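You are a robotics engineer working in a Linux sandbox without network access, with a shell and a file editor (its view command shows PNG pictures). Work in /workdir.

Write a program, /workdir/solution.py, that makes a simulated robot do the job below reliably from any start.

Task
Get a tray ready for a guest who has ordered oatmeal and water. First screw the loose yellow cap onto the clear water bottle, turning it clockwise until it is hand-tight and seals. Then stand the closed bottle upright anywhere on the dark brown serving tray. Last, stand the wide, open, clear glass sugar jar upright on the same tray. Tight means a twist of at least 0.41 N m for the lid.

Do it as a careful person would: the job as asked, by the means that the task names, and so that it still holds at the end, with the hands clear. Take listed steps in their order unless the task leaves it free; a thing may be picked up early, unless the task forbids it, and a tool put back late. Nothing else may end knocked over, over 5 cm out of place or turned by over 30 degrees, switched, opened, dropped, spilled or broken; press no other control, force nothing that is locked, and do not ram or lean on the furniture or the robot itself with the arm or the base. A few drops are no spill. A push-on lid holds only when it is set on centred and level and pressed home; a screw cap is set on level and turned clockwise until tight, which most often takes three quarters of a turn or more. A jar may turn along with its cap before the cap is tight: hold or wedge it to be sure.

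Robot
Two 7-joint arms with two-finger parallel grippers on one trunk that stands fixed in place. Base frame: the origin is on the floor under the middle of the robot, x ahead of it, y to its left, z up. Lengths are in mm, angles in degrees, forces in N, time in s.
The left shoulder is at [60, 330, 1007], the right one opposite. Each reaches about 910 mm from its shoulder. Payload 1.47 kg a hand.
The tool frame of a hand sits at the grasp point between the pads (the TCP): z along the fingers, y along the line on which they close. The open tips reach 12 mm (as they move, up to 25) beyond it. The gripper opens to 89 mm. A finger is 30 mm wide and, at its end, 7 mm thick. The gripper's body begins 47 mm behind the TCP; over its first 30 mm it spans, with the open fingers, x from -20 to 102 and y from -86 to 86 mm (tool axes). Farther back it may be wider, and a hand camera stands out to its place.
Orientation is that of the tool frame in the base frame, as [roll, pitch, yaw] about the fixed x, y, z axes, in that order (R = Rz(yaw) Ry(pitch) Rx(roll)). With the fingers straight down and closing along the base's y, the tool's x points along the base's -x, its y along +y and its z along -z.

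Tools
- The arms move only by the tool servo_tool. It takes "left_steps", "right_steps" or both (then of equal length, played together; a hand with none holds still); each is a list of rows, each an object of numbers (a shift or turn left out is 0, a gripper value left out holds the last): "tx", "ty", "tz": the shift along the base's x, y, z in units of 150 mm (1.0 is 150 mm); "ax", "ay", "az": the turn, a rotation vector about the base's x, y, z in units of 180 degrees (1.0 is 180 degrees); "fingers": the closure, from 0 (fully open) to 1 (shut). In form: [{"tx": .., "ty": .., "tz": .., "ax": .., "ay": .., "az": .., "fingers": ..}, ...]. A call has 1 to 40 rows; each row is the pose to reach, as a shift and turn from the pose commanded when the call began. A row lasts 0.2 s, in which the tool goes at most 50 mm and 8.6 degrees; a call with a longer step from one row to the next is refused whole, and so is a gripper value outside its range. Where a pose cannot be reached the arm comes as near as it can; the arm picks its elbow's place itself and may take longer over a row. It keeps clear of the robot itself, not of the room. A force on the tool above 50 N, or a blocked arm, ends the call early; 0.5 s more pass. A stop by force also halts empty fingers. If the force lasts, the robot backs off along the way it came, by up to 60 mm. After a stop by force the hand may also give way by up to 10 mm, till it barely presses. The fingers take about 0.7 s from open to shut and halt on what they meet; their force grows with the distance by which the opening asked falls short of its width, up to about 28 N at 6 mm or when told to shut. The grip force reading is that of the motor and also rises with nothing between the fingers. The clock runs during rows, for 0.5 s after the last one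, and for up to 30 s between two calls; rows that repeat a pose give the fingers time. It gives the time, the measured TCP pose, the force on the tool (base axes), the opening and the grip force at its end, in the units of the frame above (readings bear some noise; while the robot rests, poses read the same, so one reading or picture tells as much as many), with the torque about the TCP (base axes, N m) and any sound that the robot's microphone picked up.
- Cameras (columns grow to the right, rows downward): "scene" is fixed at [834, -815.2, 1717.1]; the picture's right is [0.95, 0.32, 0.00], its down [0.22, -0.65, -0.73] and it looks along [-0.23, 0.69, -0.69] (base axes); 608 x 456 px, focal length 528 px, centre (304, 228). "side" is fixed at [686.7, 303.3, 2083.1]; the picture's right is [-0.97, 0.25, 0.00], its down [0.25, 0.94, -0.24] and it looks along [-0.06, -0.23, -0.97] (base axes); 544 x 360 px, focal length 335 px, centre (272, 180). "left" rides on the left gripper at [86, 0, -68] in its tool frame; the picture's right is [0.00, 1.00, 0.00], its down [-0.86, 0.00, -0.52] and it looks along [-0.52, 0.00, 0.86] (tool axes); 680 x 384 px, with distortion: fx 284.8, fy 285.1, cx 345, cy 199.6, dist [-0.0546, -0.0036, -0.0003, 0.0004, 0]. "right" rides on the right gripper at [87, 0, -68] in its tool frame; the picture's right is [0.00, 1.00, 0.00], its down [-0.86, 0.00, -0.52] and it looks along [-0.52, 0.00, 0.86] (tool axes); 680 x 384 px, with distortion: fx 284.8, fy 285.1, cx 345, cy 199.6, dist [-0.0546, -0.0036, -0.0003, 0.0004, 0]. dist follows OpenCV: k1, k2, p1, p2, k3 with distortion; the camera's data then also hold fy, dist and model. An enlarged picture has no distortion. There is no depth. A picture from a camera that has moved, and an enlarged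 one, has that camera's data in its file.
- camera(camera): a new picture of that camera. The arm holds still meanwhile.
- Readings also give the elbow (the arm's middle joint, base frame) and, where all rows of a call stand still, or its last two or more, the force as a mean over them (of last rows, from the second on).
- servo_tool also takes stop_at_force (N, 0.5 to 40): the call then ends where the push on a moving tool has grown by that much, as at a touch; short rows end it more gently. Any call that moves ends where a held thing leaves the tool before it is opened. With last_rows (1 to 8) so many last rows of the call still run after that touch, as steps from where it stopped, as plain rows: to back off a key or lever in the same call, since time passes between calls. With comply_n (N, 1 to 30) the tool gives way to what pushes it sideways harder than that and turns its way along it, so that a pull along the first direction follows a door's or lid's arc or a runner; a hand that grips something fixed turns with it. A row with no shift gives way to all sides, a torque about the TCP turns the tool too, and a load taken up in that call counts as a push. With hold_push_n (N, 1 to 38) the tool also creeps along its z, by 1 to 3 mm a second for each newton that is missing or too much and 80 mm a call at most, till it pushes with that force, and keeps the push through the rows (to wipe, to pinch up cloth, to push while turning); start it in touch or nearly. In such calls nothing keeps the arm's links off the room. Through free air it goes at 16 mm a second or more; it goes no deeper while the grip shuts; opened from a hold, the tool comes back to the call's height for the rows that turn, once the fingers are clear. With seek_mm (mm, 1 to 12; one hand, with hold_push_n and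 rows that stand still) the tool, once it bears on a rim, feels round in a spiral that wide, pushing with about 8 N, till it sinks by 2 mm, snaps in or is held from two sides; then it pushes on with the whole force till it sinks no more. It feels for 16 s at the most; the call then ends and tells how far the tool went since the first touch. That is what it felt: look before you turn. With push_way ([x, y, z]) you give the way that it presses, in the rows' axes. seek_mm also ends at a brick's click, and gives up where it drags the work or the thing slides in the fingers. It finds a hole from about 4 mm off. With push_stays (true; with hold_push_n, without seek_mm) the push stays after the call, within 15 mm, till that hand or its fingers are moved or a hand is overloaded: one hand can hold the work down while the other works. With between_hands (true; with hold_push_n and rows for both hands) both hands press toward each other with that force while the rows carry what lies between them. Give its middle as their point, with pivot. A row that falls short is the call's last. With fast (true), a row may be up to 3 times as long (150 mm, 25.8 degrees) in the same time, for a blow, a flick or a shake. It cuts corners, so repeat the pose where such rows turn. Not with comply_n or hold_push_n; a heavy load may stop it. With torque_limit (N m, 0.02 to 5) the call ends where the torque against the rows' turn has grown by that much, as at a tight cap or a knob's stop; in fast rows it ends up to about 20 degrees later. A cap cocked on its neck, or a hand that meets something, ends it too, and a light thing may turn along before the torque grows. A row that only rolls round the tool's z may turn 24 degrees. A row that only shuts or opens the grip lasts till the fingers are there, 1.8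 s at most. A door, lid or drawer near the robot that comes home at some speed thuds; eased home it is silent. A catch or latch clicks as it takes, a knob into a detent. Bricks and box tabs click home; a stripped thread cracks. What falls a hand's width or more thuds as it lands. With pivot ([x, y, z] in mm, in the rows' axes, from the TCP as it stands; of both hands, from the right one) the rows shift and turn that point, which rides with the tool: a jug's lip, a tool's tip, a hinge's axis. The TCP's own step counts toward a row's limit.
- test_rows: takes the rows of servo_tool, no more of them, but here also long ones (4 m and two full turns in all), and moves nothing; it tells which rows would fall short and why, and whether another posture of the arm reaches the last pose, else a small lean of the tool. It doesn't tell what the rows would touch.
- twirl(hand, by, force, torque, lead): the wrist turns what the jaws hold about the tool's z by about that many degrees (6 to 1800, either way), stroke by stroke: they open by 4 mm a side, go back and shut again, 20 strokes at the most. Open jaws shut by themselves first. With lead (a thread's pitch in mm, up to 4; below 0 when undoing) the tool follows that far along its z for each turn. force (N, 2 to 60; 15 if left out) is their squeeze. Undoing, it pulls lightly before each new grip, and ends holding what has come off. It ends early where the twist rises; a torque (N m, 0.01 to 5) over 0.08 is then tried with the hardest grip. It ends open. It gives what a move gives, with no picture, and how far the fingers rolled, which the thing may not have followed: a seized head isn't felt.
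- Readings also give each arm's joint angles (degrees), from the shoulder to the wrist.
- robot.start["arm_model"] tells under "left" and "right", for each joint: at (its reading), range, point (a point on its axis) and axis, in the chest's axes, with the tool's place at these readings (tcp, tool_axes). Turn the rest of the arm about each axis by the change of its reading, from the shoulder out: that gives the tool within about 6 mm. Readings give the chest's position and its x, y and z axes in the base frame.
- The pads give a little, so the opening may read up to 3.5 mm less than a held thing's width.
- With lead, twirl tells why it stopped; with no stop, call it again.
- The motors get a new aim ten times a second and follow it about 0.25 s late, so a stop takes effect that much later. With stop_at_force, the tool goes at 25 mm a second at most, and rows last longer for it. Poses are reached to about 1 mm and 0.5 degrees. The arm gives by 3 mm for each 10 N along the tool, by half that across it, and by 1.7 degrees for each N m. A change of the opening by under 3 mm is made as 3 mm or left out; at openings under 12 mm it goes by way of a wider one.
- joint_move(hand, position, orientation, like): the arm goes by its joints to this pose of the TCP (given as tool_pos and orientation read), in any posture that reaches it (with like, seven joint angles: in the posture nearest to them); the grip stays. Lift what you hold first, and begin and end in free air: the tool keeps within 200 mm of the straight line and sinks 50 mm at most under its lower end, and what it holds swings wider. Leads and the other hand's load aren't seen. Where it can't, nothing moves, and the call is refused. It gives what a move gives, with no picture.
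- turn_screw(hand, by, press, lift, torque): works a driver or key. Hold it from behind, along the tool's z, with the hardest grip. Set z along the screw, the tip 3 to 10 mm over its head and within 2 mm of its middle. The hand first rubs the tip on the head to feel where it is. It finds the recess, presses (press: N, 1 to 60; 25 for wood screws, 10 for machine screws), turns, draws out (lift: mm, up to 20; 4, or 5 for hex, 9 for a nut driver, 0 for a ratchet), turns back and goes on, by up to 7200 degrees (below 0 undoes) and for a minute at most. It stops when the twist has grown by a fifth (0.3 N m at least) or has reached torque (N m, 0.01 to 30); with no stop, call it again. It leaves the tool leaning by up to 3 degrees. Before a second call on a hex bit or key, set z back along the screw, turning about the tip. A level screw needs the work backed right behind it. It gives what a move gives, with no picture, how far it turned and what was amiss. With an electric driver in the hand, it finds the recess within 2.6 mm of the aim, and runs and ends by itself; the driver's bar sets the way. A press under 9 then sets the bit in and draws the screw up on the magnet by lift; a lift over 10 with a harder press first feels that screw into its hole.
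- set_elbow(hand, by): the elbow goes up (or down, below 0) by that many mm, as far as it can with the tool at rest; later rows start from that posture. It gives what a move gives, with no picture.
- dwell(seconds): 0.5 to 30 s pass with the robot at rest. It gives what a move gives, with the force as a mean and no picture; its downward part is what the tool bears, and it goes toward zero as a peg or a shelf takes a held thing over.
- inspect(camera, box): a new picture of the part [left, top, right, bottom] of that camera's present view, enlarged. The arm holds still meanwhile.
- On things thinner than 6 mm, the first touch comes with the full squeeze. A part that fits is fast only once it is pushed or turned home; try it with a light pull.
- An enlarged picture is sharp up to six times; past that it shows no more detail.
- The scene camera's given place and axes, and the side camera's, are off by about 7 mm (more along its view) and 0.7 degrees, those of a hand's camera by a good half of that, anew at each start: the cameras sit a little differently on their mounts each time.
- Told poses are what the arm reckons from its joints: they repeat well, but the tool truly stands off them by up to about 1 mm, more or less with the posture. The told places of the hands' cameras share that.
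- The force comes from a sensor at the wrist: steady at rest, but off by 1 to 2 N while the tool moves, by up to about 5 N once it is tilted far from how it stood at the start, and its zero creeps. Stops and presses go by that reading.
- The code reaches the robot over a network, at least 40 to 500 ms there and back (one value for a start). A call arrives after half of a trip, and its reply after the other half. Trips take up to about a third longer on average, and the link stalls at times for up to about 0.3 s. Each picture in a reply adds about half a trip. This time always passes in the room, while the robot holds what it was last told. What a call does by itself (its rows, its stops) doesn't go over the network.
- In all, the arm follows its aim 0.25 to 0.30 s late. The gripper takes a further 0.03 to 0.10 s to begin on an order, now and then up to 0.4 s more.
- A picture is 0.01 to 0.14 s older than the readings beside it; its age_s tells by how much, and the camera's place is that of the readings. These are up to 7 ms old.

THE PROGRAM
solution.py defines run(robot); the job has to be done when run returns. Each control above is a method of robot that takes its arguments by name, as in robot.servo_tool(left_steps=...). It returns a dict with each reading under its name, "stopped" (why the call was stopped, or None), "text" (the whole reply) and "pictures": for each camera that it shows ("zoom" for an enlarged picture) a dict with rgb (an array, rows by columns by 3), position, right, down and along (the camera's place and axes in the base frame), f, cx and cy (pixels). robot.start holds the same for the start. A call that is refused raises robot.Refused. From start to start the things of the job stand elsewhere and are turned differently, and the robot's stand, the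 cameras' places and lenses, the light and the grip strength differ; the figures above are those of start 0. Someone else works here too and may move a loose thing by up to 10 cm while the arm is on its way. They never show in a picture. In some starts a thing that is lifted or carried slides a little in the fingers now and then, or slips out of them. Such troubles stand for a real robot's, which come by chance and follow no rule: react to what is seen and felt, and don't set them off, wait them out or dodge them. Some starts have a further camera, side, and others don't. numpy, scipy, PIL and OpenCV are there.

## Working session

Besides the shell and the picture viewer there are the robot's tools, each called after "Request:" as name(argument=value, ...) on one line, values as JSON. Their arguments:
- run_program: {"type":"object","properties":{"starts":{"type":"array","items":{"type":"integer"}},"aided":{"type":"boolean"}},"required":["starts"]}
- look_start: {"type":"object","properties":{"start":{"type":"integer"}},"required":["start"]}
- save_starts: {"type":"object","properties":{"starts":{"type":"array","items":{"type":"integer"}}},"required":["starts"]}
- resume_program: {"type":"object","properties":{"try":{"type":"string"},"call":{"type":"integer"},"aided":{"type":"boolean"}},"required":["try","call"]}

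Start 0 reads:
clock: 0.0
left_tool_pos: [352.4, 170.5, 1230.6]
left_orientation: [180.0, 0.0, 179.9]
left_force: [0.0, 0.0, 0.0]
left_moment: [0.0, 0.0, 0.0]
left_width: 88.8
left_finger_force: 0.0
left_joint angles: [72.7, -23.5, -29.0, 91.4, -11.8, 109.1, -138.3]
left_elbow: [61.9, 409.0, 1294.1]
right_tool_pos: [347.3, -180.7, 1215.3]
right_orientation: [180.0, 0.0, -180.0]
right_force: [0.0, 0.0, 0.0]
right_moment: [0.0, 0.0, 0.0]
right_width: 88.8
right_finger_force: 0.1
right_joint angles: [69.2, -26.5, -26.6, 96.8, -12.1, 106.8, -138.6]
right_elbow: [50.0, -421.0, 1290.2]
chest position: [0.0, 0.0, 1007.0]
chest axes: [[1.0, -0.0003, 0.0], [0.0003, 1.0, 0.0], [0.0, 0.0, 1.0]]
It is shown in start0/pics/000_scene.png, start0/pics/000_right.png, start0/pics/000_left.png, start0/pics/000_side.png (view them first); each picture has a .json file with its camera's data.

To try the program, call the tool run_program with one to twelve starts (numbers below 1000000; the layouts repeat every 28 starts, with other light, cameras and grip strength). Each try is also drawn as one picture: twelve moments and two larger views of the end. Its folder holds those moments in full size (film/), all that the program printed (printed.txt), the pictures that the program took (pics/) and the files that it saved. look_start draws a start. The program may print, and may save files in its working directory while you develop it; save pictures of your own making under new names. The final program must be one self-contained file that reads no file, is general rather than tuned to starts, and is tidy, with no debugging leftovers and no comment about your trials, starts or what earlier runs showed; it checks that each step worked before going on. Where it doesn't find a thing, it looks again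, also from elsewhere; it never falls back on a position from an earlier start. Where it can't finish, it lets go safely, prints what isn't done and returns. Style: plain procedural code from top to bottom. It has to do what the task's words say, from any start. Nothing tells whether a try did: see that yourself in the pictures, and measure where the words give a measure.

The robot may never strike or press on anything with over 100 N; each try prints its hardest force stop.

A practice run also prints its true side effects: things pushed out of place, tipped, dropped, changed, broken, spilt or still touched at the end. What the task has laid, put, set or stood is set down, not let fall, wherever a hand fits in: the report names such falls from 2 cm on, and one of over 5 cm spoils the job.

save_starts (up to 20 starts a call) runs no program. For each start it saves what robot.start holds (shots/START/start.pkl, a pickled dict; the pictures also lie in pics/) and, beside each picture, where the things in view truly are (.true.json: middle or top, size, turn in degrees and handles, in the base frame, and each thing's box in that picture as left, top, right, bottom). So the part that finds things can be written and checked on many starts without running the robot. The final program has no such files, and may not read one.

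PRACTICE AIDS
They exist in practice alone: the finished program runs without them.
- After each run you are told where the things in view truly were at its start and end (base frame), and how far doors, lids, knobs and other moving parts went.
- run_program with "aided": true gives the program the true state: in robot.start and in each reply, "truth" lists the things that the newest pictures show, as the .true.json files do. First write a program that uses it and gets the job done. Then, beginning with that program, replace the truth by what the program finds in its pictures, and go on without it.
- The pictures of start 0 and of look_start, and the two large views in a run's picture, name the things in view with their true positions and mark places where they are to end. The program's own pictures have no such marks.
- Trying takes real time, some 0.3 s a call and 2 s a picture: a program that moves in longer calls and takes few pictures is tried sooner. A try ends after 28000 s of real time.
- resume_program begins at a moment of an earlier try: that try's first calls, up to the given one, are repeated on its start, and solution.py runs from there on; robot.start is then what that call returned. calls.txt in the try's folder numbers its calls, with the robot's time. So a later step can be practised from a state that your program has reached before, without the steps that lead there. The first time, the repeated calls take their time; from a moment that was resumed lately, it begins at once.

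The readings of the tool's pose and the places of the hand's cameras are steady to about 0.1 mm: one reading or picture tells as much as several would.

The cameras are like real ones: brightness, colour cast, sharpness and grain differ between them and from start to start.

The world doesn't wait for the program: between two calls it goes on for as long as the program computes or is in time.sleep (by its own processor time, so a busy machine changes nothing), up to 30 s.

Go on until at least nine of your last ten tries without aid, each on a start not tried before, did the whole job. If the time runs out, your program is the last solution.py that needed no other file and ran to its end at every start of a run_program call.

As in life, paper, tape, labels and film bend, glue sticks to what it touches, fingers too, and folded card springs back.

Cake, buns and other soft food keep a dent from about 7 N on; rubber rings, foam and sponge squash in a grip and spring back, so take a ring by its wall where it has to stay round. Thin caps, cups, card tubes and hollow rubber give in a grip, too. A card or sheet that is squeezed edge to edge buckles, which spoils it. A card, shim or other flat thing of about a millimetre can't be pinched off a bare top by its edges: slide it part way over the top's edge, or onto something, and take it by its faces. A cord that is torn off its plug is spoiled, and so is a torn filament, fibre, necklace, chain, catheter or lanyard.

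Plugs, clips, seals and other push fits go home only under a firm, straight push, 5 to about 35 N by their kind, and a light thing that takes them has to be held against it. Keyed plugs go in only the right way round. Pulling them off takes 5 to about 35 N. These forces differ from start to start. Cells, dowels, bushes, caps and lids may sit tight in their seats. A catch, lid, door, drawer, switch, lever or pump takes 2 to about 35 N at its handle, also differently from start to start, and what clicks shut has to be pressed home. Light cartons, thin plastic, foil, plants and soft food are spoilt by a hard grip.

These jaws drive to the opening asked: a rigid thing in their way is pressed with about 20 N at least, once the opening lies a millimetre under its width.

```bash
cd /workdir; ls -laR . | head -50; nproc; free -g; python3 -V; cat start0/pics/*.json
```

```text
.:
total 16
drwxr-xr-x  4 agent agent 4096 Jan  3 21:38 .
drwxr-xr-x 22 root  root  4096 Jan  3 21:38 ..
drwxr-xr-x  2 agent agent 4096 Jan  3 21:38 pics
drwxr-xr-x  3 agent agent 4096 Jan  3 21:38 start0

./pics:
total 8
drwxr-xr-x 2 agent agent 4096 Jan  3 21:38 .
drwxr-xr-x 4 agent agent 4096 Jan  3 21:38 ..

./start0:
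total 12
drwxr-xr-x 3 agent agent 4096 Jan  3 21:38 .
drwxr-xr-x 4 agent agent 4096 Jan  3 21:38 ..
drwxr-xr-x 2 agent agent 4096 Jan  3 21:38 pics

./start0/pics:
total 1468
drwxr-xr-x 2 agent agent   4096 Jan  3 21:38 .
drwxr-xr-x 3 agent agent   4096 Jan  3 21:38 ..
-rw-r--r-- 1 agent agent    271 Jan  1  1970 000_left.json
-rw-r--r-- 1 agent agent 372510 Jan  1  1970 000_left.png
-rw-r--r-- 1 agent agent    273 Jan  1  1970 000_right.json
-rw-r--r-- 1 agent agent 334834 Jan  1  1970 000_right.png
-rw-r--r-- 1 agent agent    194 Jan  1  1970 000_scene.json
-rw-r--r-- 1 agent agent 454757 Jan  1  1970 000_scene.png
-rw-r--r-- 1 agent agent    195 Jan  1  1970 000_side.json
-rw-r--r-- 1 agent agent 309470 Jan  1  1970 000_side.png
2
               total        used        free      shared  buff/cache   available
Mem:               3           0           3           0           0           3
Swap:              0           0           0
Python 3.13.15
{"position": [265.0, 170.0, 1298.2], "right": [0.0019, 1.0, 0.0019], "down": [0.8565, -0.0026, 0.516], "along": [0.516, 0.0007, -0.8565], "f": 284.8, "cx": 345.0, "cy": 199.6, "fy": 285.1, "dist": [-0.0546, -0.0036, -0.0003, 0.0004, 0], "model": "radial", "age_s": 0.035}{"position": [261.7, -181.8, 1283.0], "right": [0.0013, 1.0, 0.0021], "down": [0.8559, -0.0021, 0.5171], "along": [0.5171, 0.001, -0.8559], "f": 284.8, "cx": 345.0, "cy": 199.6, "fy": 285.1, "dist": [-0.0546, -0.0036, -0.0003, 0.0004, 0], "model": "radial", "age_s": 0.024}{"position": [834.0, -815.2, 1717.1], "right": [0.9488, 0.3159, 0.0], "down": [0.2165, -0.6504, -0.7281], "along": [-0.23, 0.6908, -0.6855], "f": 528.3, "cx": 304.0, "cy": 228.0, "age_s": 0.109}{"position": [686.7, 303.3, 2083.1], "right": [-0.967, 0.2547, 0.0], "down": [0.2472, 0.9386, -0.2407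], "along": [-0.0613, -0.2328, -0.9706], "f": 334.6, "cx": 272.0, "cy": 180.0, "age_s": 0.059}
```

View /workdir/start0/pics/000_scene.png

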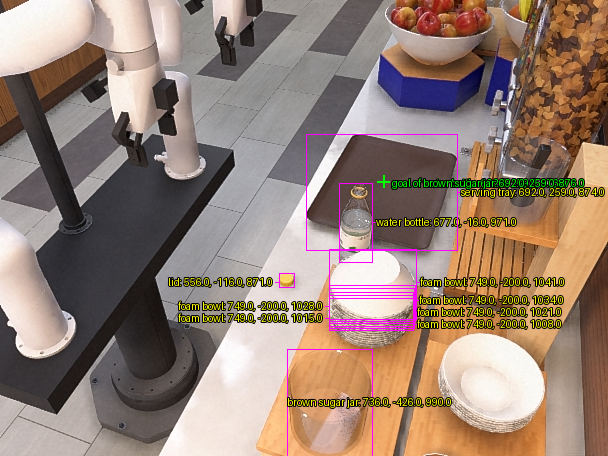

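View /workdir/start0/pics/000_right.png

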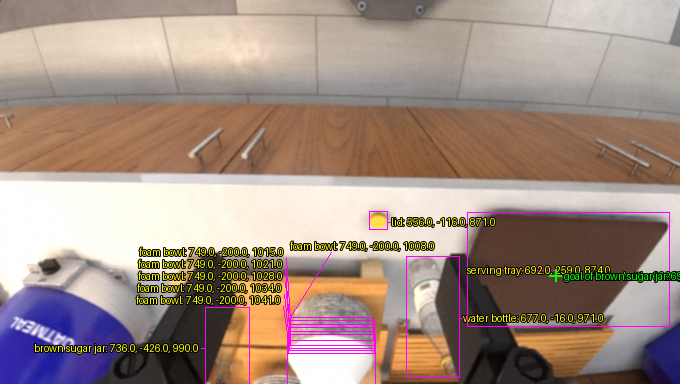

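View /workdir/start0/pics/000_left.png

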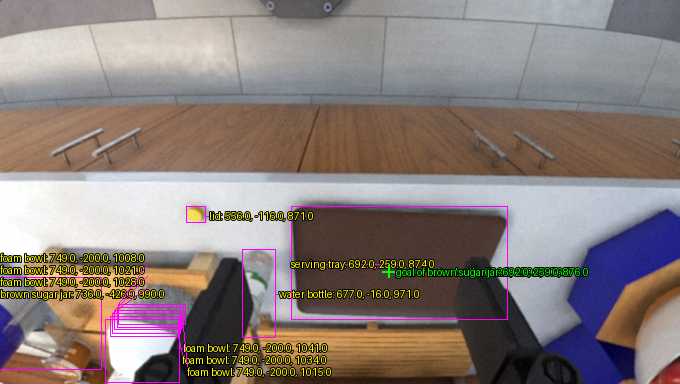

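View /workdir/start0/pics/000_side.png

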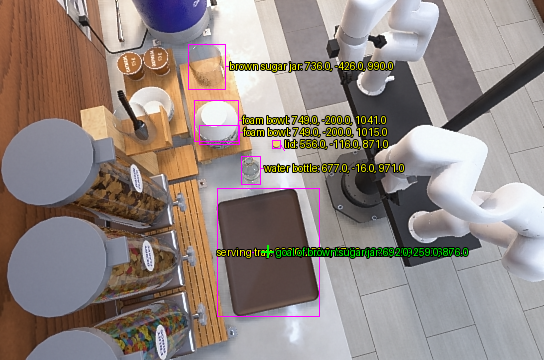

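Request:
save_starts(starts=[0,1,2,3,4,5,6,7,8,9,10,11,12,13,14,15,16,17,18,19])

```text
shots/0: start.pkl, pics/000_scene.true.json, pics/000_right.true.json, pics/000_left.true.json, pics/000_side.true.json
shots/1: start.pkl, pics/000_scene.true.json, pics/000_right.true.json, pics/000_left.true.json, pics/000_side.true.json
shots/2: start.pkl, pics/000_scene.true.json, pics/000_right.true.json, pics/000_left.true.json, pics/000_side.true.json
shots/3: start.pkl, pics/000_scene.true.json, pics/000_right.true.json, pics/000_left.true.json, pics/000_side.true.json
shots/4: start.pkl, pics/000_scene.true.json, pics/000_right.true.json, pics/000_left.true.json, pics/000_side.true.json
shots/5: start.pkl, pics/000_scene.true.json, pics/000_right.true.json, pics/000_left.true.json, pics/000_side.true.json
shots/6: start.pkl, pics/000_scene.true.json, pics/000_right.true.json, pics/000_left.true.json, pics/000_side.true.json
shots/7: start.pkl, pics/000_scene.true.json, pics/000_right.true.json, pics/000_left.true.json, pics/000_side.true.json
shots/8: start.pkl, pics/000_scene.true.json, pics/000_right.true.json, pics/000_left.true.json, pics/000_side.true.json
shots/9: start.pkl, pics/000_scene.true.json, pics/000_right.true.json, pics/000_left.true.json, pics/000_side.true.json
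shots/10: start.pkl, pics/000_scene.true.json, pics/000_right.true.json, pics/000_left.true.json, pics/000_side.true.json
shots/11: start.pkl, pics/000_scene.true.json, pics/000_right.true.json, pics/000_left.true.json, pics/000_side.true.json
shots/12: start.pkl, pics/000_scene.true.json, pics/000_right.true.json, pics/000_left.true.json, pics/000_side.true.json
shots/13: start.pkl, pics/000_scene.true.json, pics/000_right.true.json, pics/000_left.true.json, pics/000_side.true.json
shots/14: start.pkl, pics/000_scene.true.json, pics/000_right.true.json, pics/000_left.true.json, pics/000_side.true.json
shots/15: start.pkl, pics/000_scene.true.json, pics/000_right.true.json, pics/000_left.true.json, pics/000_side.true.json
shots/16: start.pkl, pics/000_scene.true.json, pics/000_right.true.json, pics/000_left.true.json, pics/000_side.true.json
shots/17: start.pkl, pics/000_scene.true.json, pics/000_right.true.json, pics/000_left.true.json, pics/000_side.true.json
shots/18: start.pkl, pics/000_scene.true.json, pics/000_right.true.json, pics/000_left.true.json, pics/000_side.true.json
shots/19: start.pkl, pics/000_scene.true.json, pics/000_right.true.json, pics/000_left.true.json, pics/000_side.true.json
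```

```bash
cd /workdir; ls -R shots/0; for c in scene right left side; do cat shots/0/pics/000_$c.true.json; echo; done; python3 -c "
import pickle
d=pickle.load(open('shots/0/start.pkl','rb'))
for k,v in d.items():
    if k=='pictures':
        for c,p in v.items(): print(c,{a:(b if a!='rgb' else b.shape) for a,b in p.items()})
    else: print(k,repr(v))
"; pip list 2>/dev/null
```

```text
shots/0:
pics
start.pkl

shots/0/pics:
000_left.json
000_left.png
000_left.true.json
000_right.json
000_right.png
000_right.true.json
000_scene.json
000_scene.png
000_scene.true.json
000_side.json
000_side.png
000_side.true.json
{"time_s": 0.0, "things": [{"name": "water bottle", "centre": [677.0, -16.0, 971.0], "size": [64.0, 64.0, 213.0], "yaw": -176.0, "tilt": 0, "foot_top_z": [865.0, 1078.0], "box": [339, 183, 372, 262]}, {"name": "serving tray", "centre": [692.0, 259.0, 874.0], "size": [400.0, 300.0, 18.0], "yaw": 87.0, "tilt": 0, "foot_top_z": [865.0, 883.0], "box": [306, 134, 457, 250]}, {"name": "brown sugar jar", "centre": [736.0, -426.0, 990.0], "size": [120.0, 116.0, 110.0], "yaw": -146.0, "tilt": 0, "foot_top_z": [935.0, 1045.0], "box": [287, 349, 372, 456]}, {"name": "lid", "centre": [556.0, -116.0, 871.0], "size": [32.0, 32.0, 13.0], "yaw": 179.0, "tilt": 0, "foot_top_z": [865.0, 878.0], "box": [279, 273, 294, 287]}, {"name": "foam bowl", "centre": [749.0, -200.0, 1041.0], "size": [148.0, 148.0, 45.0], "yaw": -6.0, "tilt": 180, "foot_top_z": [1018.0, 1063.0], "box": [329, 249, 416, 319]}, {"name": "foam bowl", "centre": [749.0, -200.0, 1034.0], "size": [148.0, 148.0, 45.0], "yaw": -6.0, "tilt": 180, "foot_top_z": [1012.0, 1057.0], "box": [329, 285, 415, 321]}, {"name": "foam bowl", "centre": [749.0, -200.0, 1028.0], "size": [148.0, 148.0, 45.0], "yaw": -6.0, "tilt": 180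, "foot_top_z": [1005.0, 1050.0], "box": [329, 288, 414, 323]}, {"name": "foam bowl", "centre": [749.0, -200.0, 1021.0], "size": [148.0, 148.0, 45.0], "yaw": -6.0, "tilt": 180, "foot_top_z": [999.0, 1044.0], "box": [329, 292, 413, 326]}, {"name": "foam bowl", "centre": [749.0, -200.0, 1015.0], "size": [148.0, 148.0, 45.0], "yaw": -6.0, "tilt": 180, "foot_top_z": [992.0, 1037.0], "box": [329, 295, 414, 328]}, {"name": "foam bowl", "centre": [749.0, -200.0, 1008.0], "size": [148.0, 148.0, 45.0], "yaw": -6.0, "tilt": 180, "foot_top_z": [986.0, 1031.0], "box": [329, 298, 413, 330]}]}
{"time_s": 0.0, "things": [{"name": "water bottle", "centre": [677.0, -16.0, 971.0], "size": [64.0, 64.0, 213.0], "yaw": -176.0, "tilt": 0, "foot_top_z": [865.0, 1078.0], "box": [406, 256, 459, 377]}, {"name": "serving tray", "centre": [692.0, 259.0, 874.0], "size": [400.0, 300.0, 18.0], "yaw": 87.0, "tilt": 0, "foot_top_z": [865.0, 883.0], "box": [467, 212, 669, 326]}, {"name": "brown sugar jar", "centre": [736.0, -426.0, 990.0], "size": [120.0, 116.0, 110.0], "yaw": -146.0, "tilt": 0, "foot_top_z": [935.0, 1045.0], "box": [205, 307, 249, 387]}, {"name": "lid", "centre": [556.0, -116.0, 871.0], "size": [32.0, 32.0, 13.0], "yaw": 179.0, "tilt": 0, "foot_top_z": [865.0, 878.0], "box": [369, 211, 387, 229]}, {"name": "foam bowl", "centre": [749.0, -200.0, 1041.0], "size": [148.0, 148.0, 45.0], "yaw": -6.0, "tilt": 180, "foot_top_z": [1018.0, 1063.0], "box": [287, 334, 375, 398]}, {"name": "foam bowl", "centre": [749.0, -200.0, 1034.0], "size": [148.0, 148.0, 45.0], "yaw": -6.0, "tilt": 180, "foot_top_z": [1012.0, 1057.0], "box": [288, 331, 374, 353]}, {"name": "foam bowl", "centre": [749.0, -200.0, 1028.0], "size": [148.0, 148.0, 45.0], "yaw": -6.0, "tilt": 180, "foot_top_z": [1005.0, 1050.0], "box":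 [289, 327, 374, 350]}, {"name": "foam bowl", "centre": [749.0, -200.0, 1021.0], "size": [148.0, 148.0, 45.0], "yaw": -6.0, "tilt": 180, "foot_top_z": [999.0, 1044.0], "box": [289, 324, 374, 348]}, {"name": "foam bowl", "centre": [749.0, -200.0, 1015.0], "size": [148.0, 148.0, 45.0], "yaw": -6.0, "tilt": 180, "foot_top_z": [992.0, 1037.0], "box": [290, 320, 374, 345]}, {"name": "foam bowl", "centre": [749.0, -200.0, 1008.0], "size": [148.0, 148.0, 45.0], "yaw": -6.0, "tilt": 180, "foot_top_z": [986.0, 1031.0], "box": [290, 317, 373, 340]}]}
{"time_s": 0.0, "things": [{"name": "water bottle", "centre": [677.0, -16.0, 971.0], "size": [64.0, 64.0, 213.0], "yaw": -176.0, "tilt": 0, "foot_top_z": [865.0, 1078.0], "box": [242, 249, 275, 337]}, {"name": "serving tray", "centre": [692.0, 259.0, 874.0], "size": [400.0, 300.0, 18.0], "yaw": 87.0, "tilt": 0, "foot_top_z": [865.0, 883.0], "box": [291, 206, 507, 319]}, {"name": "brown sugar jar", "centre": [736.0, -426.0, 990.0], "size": [120.0, 116.0, 110.0], "yaw": -146.0, "tilt": 0, "foot_top_z": [935.0, 1045.0], "box": [-2, 277, 101, 369]}, {"name": "lid", "centre": [556.0, -116.0, 871.0], "size": [32.0, 32.0, 13.0], "yaw": 179.0, "tilt": 0, "foot_top_z": [865.0, 878.0], "box": [186, 206, 205, 222]}, {"name": "foam bowl", "centre": [749.0, -200.0, 1041.0], "size": [148.0, 148.0, 45.0], "yaw": -6.0, "tilt": 180, "foot_top_z": [1018.0, 1063.0], "box": [105, 319, 179, 382]}, {"name": "foam bowl", "centre": [749.0, -200.0, 1034.0], "size": [148.0, 148.0, 45.0], "yaw": -6.0, "tilt": 180, "foot_top_z": [1012.0, 1057.0], "box": [110, 316, 178, 336]}, {"name": "foam bowl", "centre": [749.0, -200.0, 1028.0], "size": [148.0, 148.0, 45.0], "yaw": -6.0, "tilt": 180, "foot_top_z": [1005.0, 1050.0], "box": [112, 313, 180, 333]}, {"name": "foam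 bowl", "centre": [749.0, -200.0, 1021.0], "size": [148.0, 148.0, 45.0], "yaw": -6.0, "tilt": 180, "foot_top_z": [999.0, 1044.0], "box": [114, 310, 181, 329]}, {"name": "foam bowl", "centre": [749.0, -200.0, 1015.0], "size": [148.0, 148.0, 45.0], "yaw": -6.0, "tilt": 180, "foot_top_z": [992.0, 1037.0], "box": [117, 307, 183, 327]}, {"name": "foam bowl", "centre": [749.0, -200.0, 1008.0], "size": [148.0, 148.0, 45.0], "yaw": -6.0, "tilt": 180, "foot_top_z": [986.0, 1031.0], "box": [118, 304, 185, 324]}]}
{"time_s": 0.0, "things": [{"name": "water bottle", "centre": [677.0, -16.0, 971.0], "size": [64.0, 64.0, 213.0], "yaw": -176.0, "tilt": 0, "foot_top_z": [865.0, 1078.0], "box": [241, 156, 260, 184]}, {"name": "serving tray", "centre": [692.0, 259.0, 874.0], "size": [400.0, 300.0, 18.0], "yaw": 87.0, "tilt": 0, "foot_top_z": [865.0, 883.0], "box": [217, 188, 319, 316]}, {"name": "brown sugar jar", "centre": [736.0, -426.0, 990.0], "size": [120.0, 116.0, 110.0], "yaw": -146.0, "tilt": 0, "foot_top_z": [935.0, 1045.0], "box": [188, 44, 225, 89]}, {"name": "lid", "centre": [556.0, -116.0, 871.0], "size": [32.0, 32.0, 13.0], "yaw": 179.0, "tilt": 0, "foot_top_z": [865.0, 878.0], "box": [272, 140, 280, 148]}, {"name": "foam bowl", "centre": [749.0, -200.0, 1041.0], "size": [148.0, 148.0, 45.0], "yaw": -6.0, "tilt": 180, "foot_top_z": [1018.0, 1063.0], "box": [194, 100, 238, 141]}, {"name": "foam bowl", "centre": [749.0, -200.0, 1034.0], "size": [148.0, 148.0, 45.0], "yaw": -6.0, "tilt": 180, "foot_top_z": [1012.0, 1057.0]}, {"name": "foam bowl", "centre": [749.0, -200.0, 1028.0], "size": [148.0, 148.0, 45.0], "yaw": -6.0, "tilt": 180, "foot_top_z": [1005.0, 1050.0]}, {"name": "foam bowl", "centre": [749.0, -200.0, 1021.0], "size": [148.0, 148.0, 45.0], "yaw": -6.0, "tilt": 180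, "foot_top_z": [999.0, 1044.0]}, {"name": "foam bowl", "centre": [749.0, -200.0, 1015.0], "size": [148.0, 148.0, 45.0], "yaw": -6.0, "tilt": 180, "foot_top_z": [992.0, 1037.0], "box": [199, 125, 239, 144]}, {"name": "foam bowl", "centre": [749.0, -200.0, 1008.0], "size": [148.0, 148.0, 45.0], "yaw": -6.0, "tilt": 180, "foot_top_z": [986.0, 1031.0]}]}
stopped None
text 'clock: 0.0\nleft_tool_pos: [352.4, 170.5, 1230.6]\nleft_orientation: [180.0, 0.0, 179.9]\nleft_force: [0.0, 0.0, 0.0]\nleft_moment: [0.0, 0.0, 0.0]\nleft_width: 88.8\nleft_finger_force: 0.0\nleft_joint angles: [72.7, -23.5, -29.0, 91.4, -11.8, 109.1, -138.3]\nleft_elbow: [61.9, 409.0, 1294.1]\nright_tool_pos: [347.3, -180.7, 1215.3]\nright_orientation: [180.0, 0.0, -180.0]\nright_force: [0.0, 0.0, 0.0]\nright_moment: [0.0, 0.0, 0.0]\nright_width: 88.8\nright_finger_force: 0.1\nright_joint angles: [69.2, -26.5, -26.6, 96.8, -12.1, 106.8, -138.6]\nright_elbow: [50.0, -421.0, 1290.2]\nchest position: [0.0, 0.0, 1007.0]\nchest axes: [[1.0, -0.0003, 0.0], [0.0003, 1.0, 0.0], [0.0, 0.0, 1.0]]'
clock 0.0
left_tool_pos [352.4, 170.5, 1230.6]
left_orientation [180.0, 0.0, 179.9]
left_force [0.0, 0.0, 0.0]
left_moment [0.0, 0.0, 0.0]
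left_width 88.8
left_finger_force 0.0
left_joint angles [72.7, -23.5, -29.0, 91.4, -11.8, 109.1, -138.3]
left_elbow [61.9, 409.0, 1294.1]
right_tool_pos [347.3, -180.7, 1215.3]
right_orientation [180.0, 0.0, -180.0]
right_force [0.0, 0.0, 0.0]
right_moment [0.0, 0.0, 0.0]
right_width 88.8
right_finger_force 0.1
right_joint angles [69.2, -26.5, -26.6, 96.8, -12.1, 106.8, -138.6]
right_elbow [50.0, -421.0, 1290.2]
chest position [0.0, 0.0, 1007.0]
chest axes [[1.0, -0.0003, 0.0], [0.0003, 1.0, 0.0], [0.0, 0.0, 1.0]]
scene {'position': array([ 834. , -815.2, 1717.1]), 'right': array([0.9488, 0.3159, 0.    ]), 'down': array([ 0.2165, -0.6504, -0.7281]), 'along': array([-0.23  ,  0.6908, -0.6855]), 'f': 528.3, 'cx': 304.0, 'cy': 228.0, 'age_s': 0.109, 'rgb': (456, 608, 3)}
right {'position': array([ 261.7, -181.8, 1283. ]), 'right': array([0.0013, 1.    , 0.0021]), 'down': array([ 0.8559, -0.0021,  0.5171]), 'along': array([ 0.5171,  0.001 , -0.8559]), 'f': 284.8, 'cx': 345.0, 'cy': 199.6, 'fy': 285.1, 'dist': array([-0.0546, -0.0036, -0.0003,  0.0004,  0.    ]), 'model': 'radial', 'age_s': 0.024, 'rgb': (384, 680, 3)}
left {'position': array([ 265. ,  170. , 1298.2]), 'right': array([0.0019, 1.    , 0.0019]), 'down': array([ 0.8565, -0.0026,  0.516 ]), 'along': array([ 5.160e-01,  7.000e-04, -8.565e-01]), 'f': 284.8, 'cx': 345.0, 'cy': 199.6, 'fy': 285.1, 'dist': array([-0.0546, -0.0036, -0.0003,  0.0004,  0.    ]), 'model': 'radial', 'age_s': 0.035, 'rgb': (384, 680, 3)}
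side {'position': array([ 686.7,  303.3, 2083.1]), 'right': array([-0.967 ,  0.2547,  0.    ]), 'down': array([ 0.2472,  0.9386, -0.2407]), 'along': array([-0.0613, -0.2328, -0.9706]), 'f': 334.6, 'cx': 272.0, 'cy': 180.0, 'age_s': 0.059, 'rgb': (360, 544, 3)}
arm_model {'left': {'at': [72.67, -23.46, -29.04, 91.38, -11.79, 109.05, -138.26], 'range': [[-175.0, 175.0], [-116.0, 118.0], [-175.0, 175.0], [-3.0, 181.0], [-175.0, 175.0], [-95.0, 178.0], [-175.0, 175.0]], 'point': [[60.0, 330.0, 0.0], [60.0, 330.0, 0.0], [25.3, 441.3, 268.8], [62.1, 408.7, 287.1], [295.7, 221.3, 470.4], [295.7, 221.3, 470.4], [352.3, 170.7, 373.3]], 'axis': [[0.0, 0.0, -1.0], [0.9546, 0.2979, 0.0], [0.1186, -0.38, -0.9173], [0.7019, 0.6856, -0.1933], [-0.705, 0.6299, -0.3259], [0.6663, 0.7457, -0.0001], [0.0006, -0.0003, 1.0]], 'slides': [False, False, False, False, False, False, False], 'tcp': [352.2, 170.7, 223.5], 'tool_axes': [[-1.0, 0.0008, 0.0006], [0.0008, 1.0, 0.0003], [-0.0006, 0.0003, -1.0]]}, 'right': {'at': [69.17, -26.51, -26.65, 96.79, -12.07, 106.82, -138.56], 'range': [[-175.0, 175.0], [-116.0, 118.0], [-175.0, 175.0], [-3.0, 181.0], [-175.0, 175.0], [-95.0, 178.0], [-175.0, 175.0]], 'point': [[60.0, -330.0, 0.0], [60.0, -330.0, 0.0], [13.5, -452.2, 262.2], [50.4, -421.4, 283.1], [290.4, -231.1, 455.1], [290.4, -231.1, 455.1], [347.4, -180.8, 358.1]], 'axis': [[0.0, 0.0, 1.0], [-0.9347, 0.3555, 0.0], [-0.1587, -0.4172, 0.8949], [-0.6927, 0.6929, 0.2002], [0.7174, 0.6333, 0.2902], [-0.6619, 0.7496, 0.0001], [0.0005, 0.0007, -1.0]], 'slides': [False, False, False, False, False, False, False], 'tcp': [347.5, -180.7, 208.3], 'tool_axes': [[-1.0, 0.0, -0.0005], [0.0, 1.0, 0.0007], [0.0005, 0.0007, -1.0]]}}
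```

Request:
save_starts(starts=[20,21,22,23,24,25,26,27,28,29,30,31,32,33,34,35,36,37,38,39])

```text
shots/20: start.pkl, pics/000_scene.true.json, pics/000_right.true.json, pics/000_left.true.json, pics/000_side.true.json
shots/21: start.pkl, pics/000_scene.true.json, pics/000_right.true.json, pics/000_left.true.json, pics/000_side.true.json
shots/22: start.pkl, pics/000_scene.true.json, pics/000_right.true.json, pics/000_left.true.json, pics/000_side.true.json
shots/23: start.pkl, pics/000_scene.true.json, pics/000_right.true.json, pics/000_left.true.json, pics/000_side.true.json
shots/24: start.pkl, pics/000_scene.true.json, pics/000_right.true.json, pics/000_left.true.json, pics/000_side.true.json
shots/25: start.pkl, pics/000_scene.true.json, pics/000_right.true.json, pics/000_left.true.json, pics/000_side.true.json
shots/26: start.pkl, pics/000_scene.true.json, pics/000_right.true.json, pics/000_left.true.json, pics/000_side.true.json
shots/27: start.pkl, pics/000_scene.true.json, pics/000_right.true.json, pics/000_left.true.json, pics/000_side.true.json
shots/28: start.pkl, pics/000_scene.true.json, pics/000_right.true.json, pics/000_left.true.json, pics/000_side.true.json
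shots/29: start.pkl, pics/000_scene.true.json, pics/000_right.true.json, pics/000_left.true.json, pics/000_side.true.json
shots/30: start.pkl, pics/000_scene.true.json, pics/000_right.true.json, pics/000_left.true.json, pics/000_side.true.json
shots/31: start.pkl, pics/000_scene.true.json, pics/000_right.true.json, pics/000_left.true.json, pics/000_side.true.json
shots/32: start.pkl, pics/000_scene.true.json, pics/000_right.true.json, pics/000_left.true.json, pics/000_side.true.json
shots/33: start.pkl, pics/000_scene.true.json, pics/000_right.true.json, pics/000_left.true.json, pics/000_side.true.json
shots/34: start.pkl, pics/000_scene.true.json, pics/000_right.true.json, pics/000_left.true.json, pics/000_side.true.json
shots/35: start.pkl, pics/000_scene.true.json, pics/000_right.true.json, pics/000_left.true.json, pics/000_side.true.json
shots/36: start.pkl, pics/000_scene.true.json, pics/000_right.true.json, pics/000_left.true.json, pics/000_side.true.json
shots/37: start.pkl, pics/000_scene.true.json, pics/000_right.true.json, pics/000_left.true.json, pics/000_side.true.json
shots/38: start.pkl, pics/000_scene.true.json, pics/000_right.true.json, pics/000_left.true.json, pics/000_side.true.json
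shots/39: start.pkl, pics/000_scene.true.json, pics/000_right.true.json, pics/000_left.true.json, pics/000_side.true.json
```

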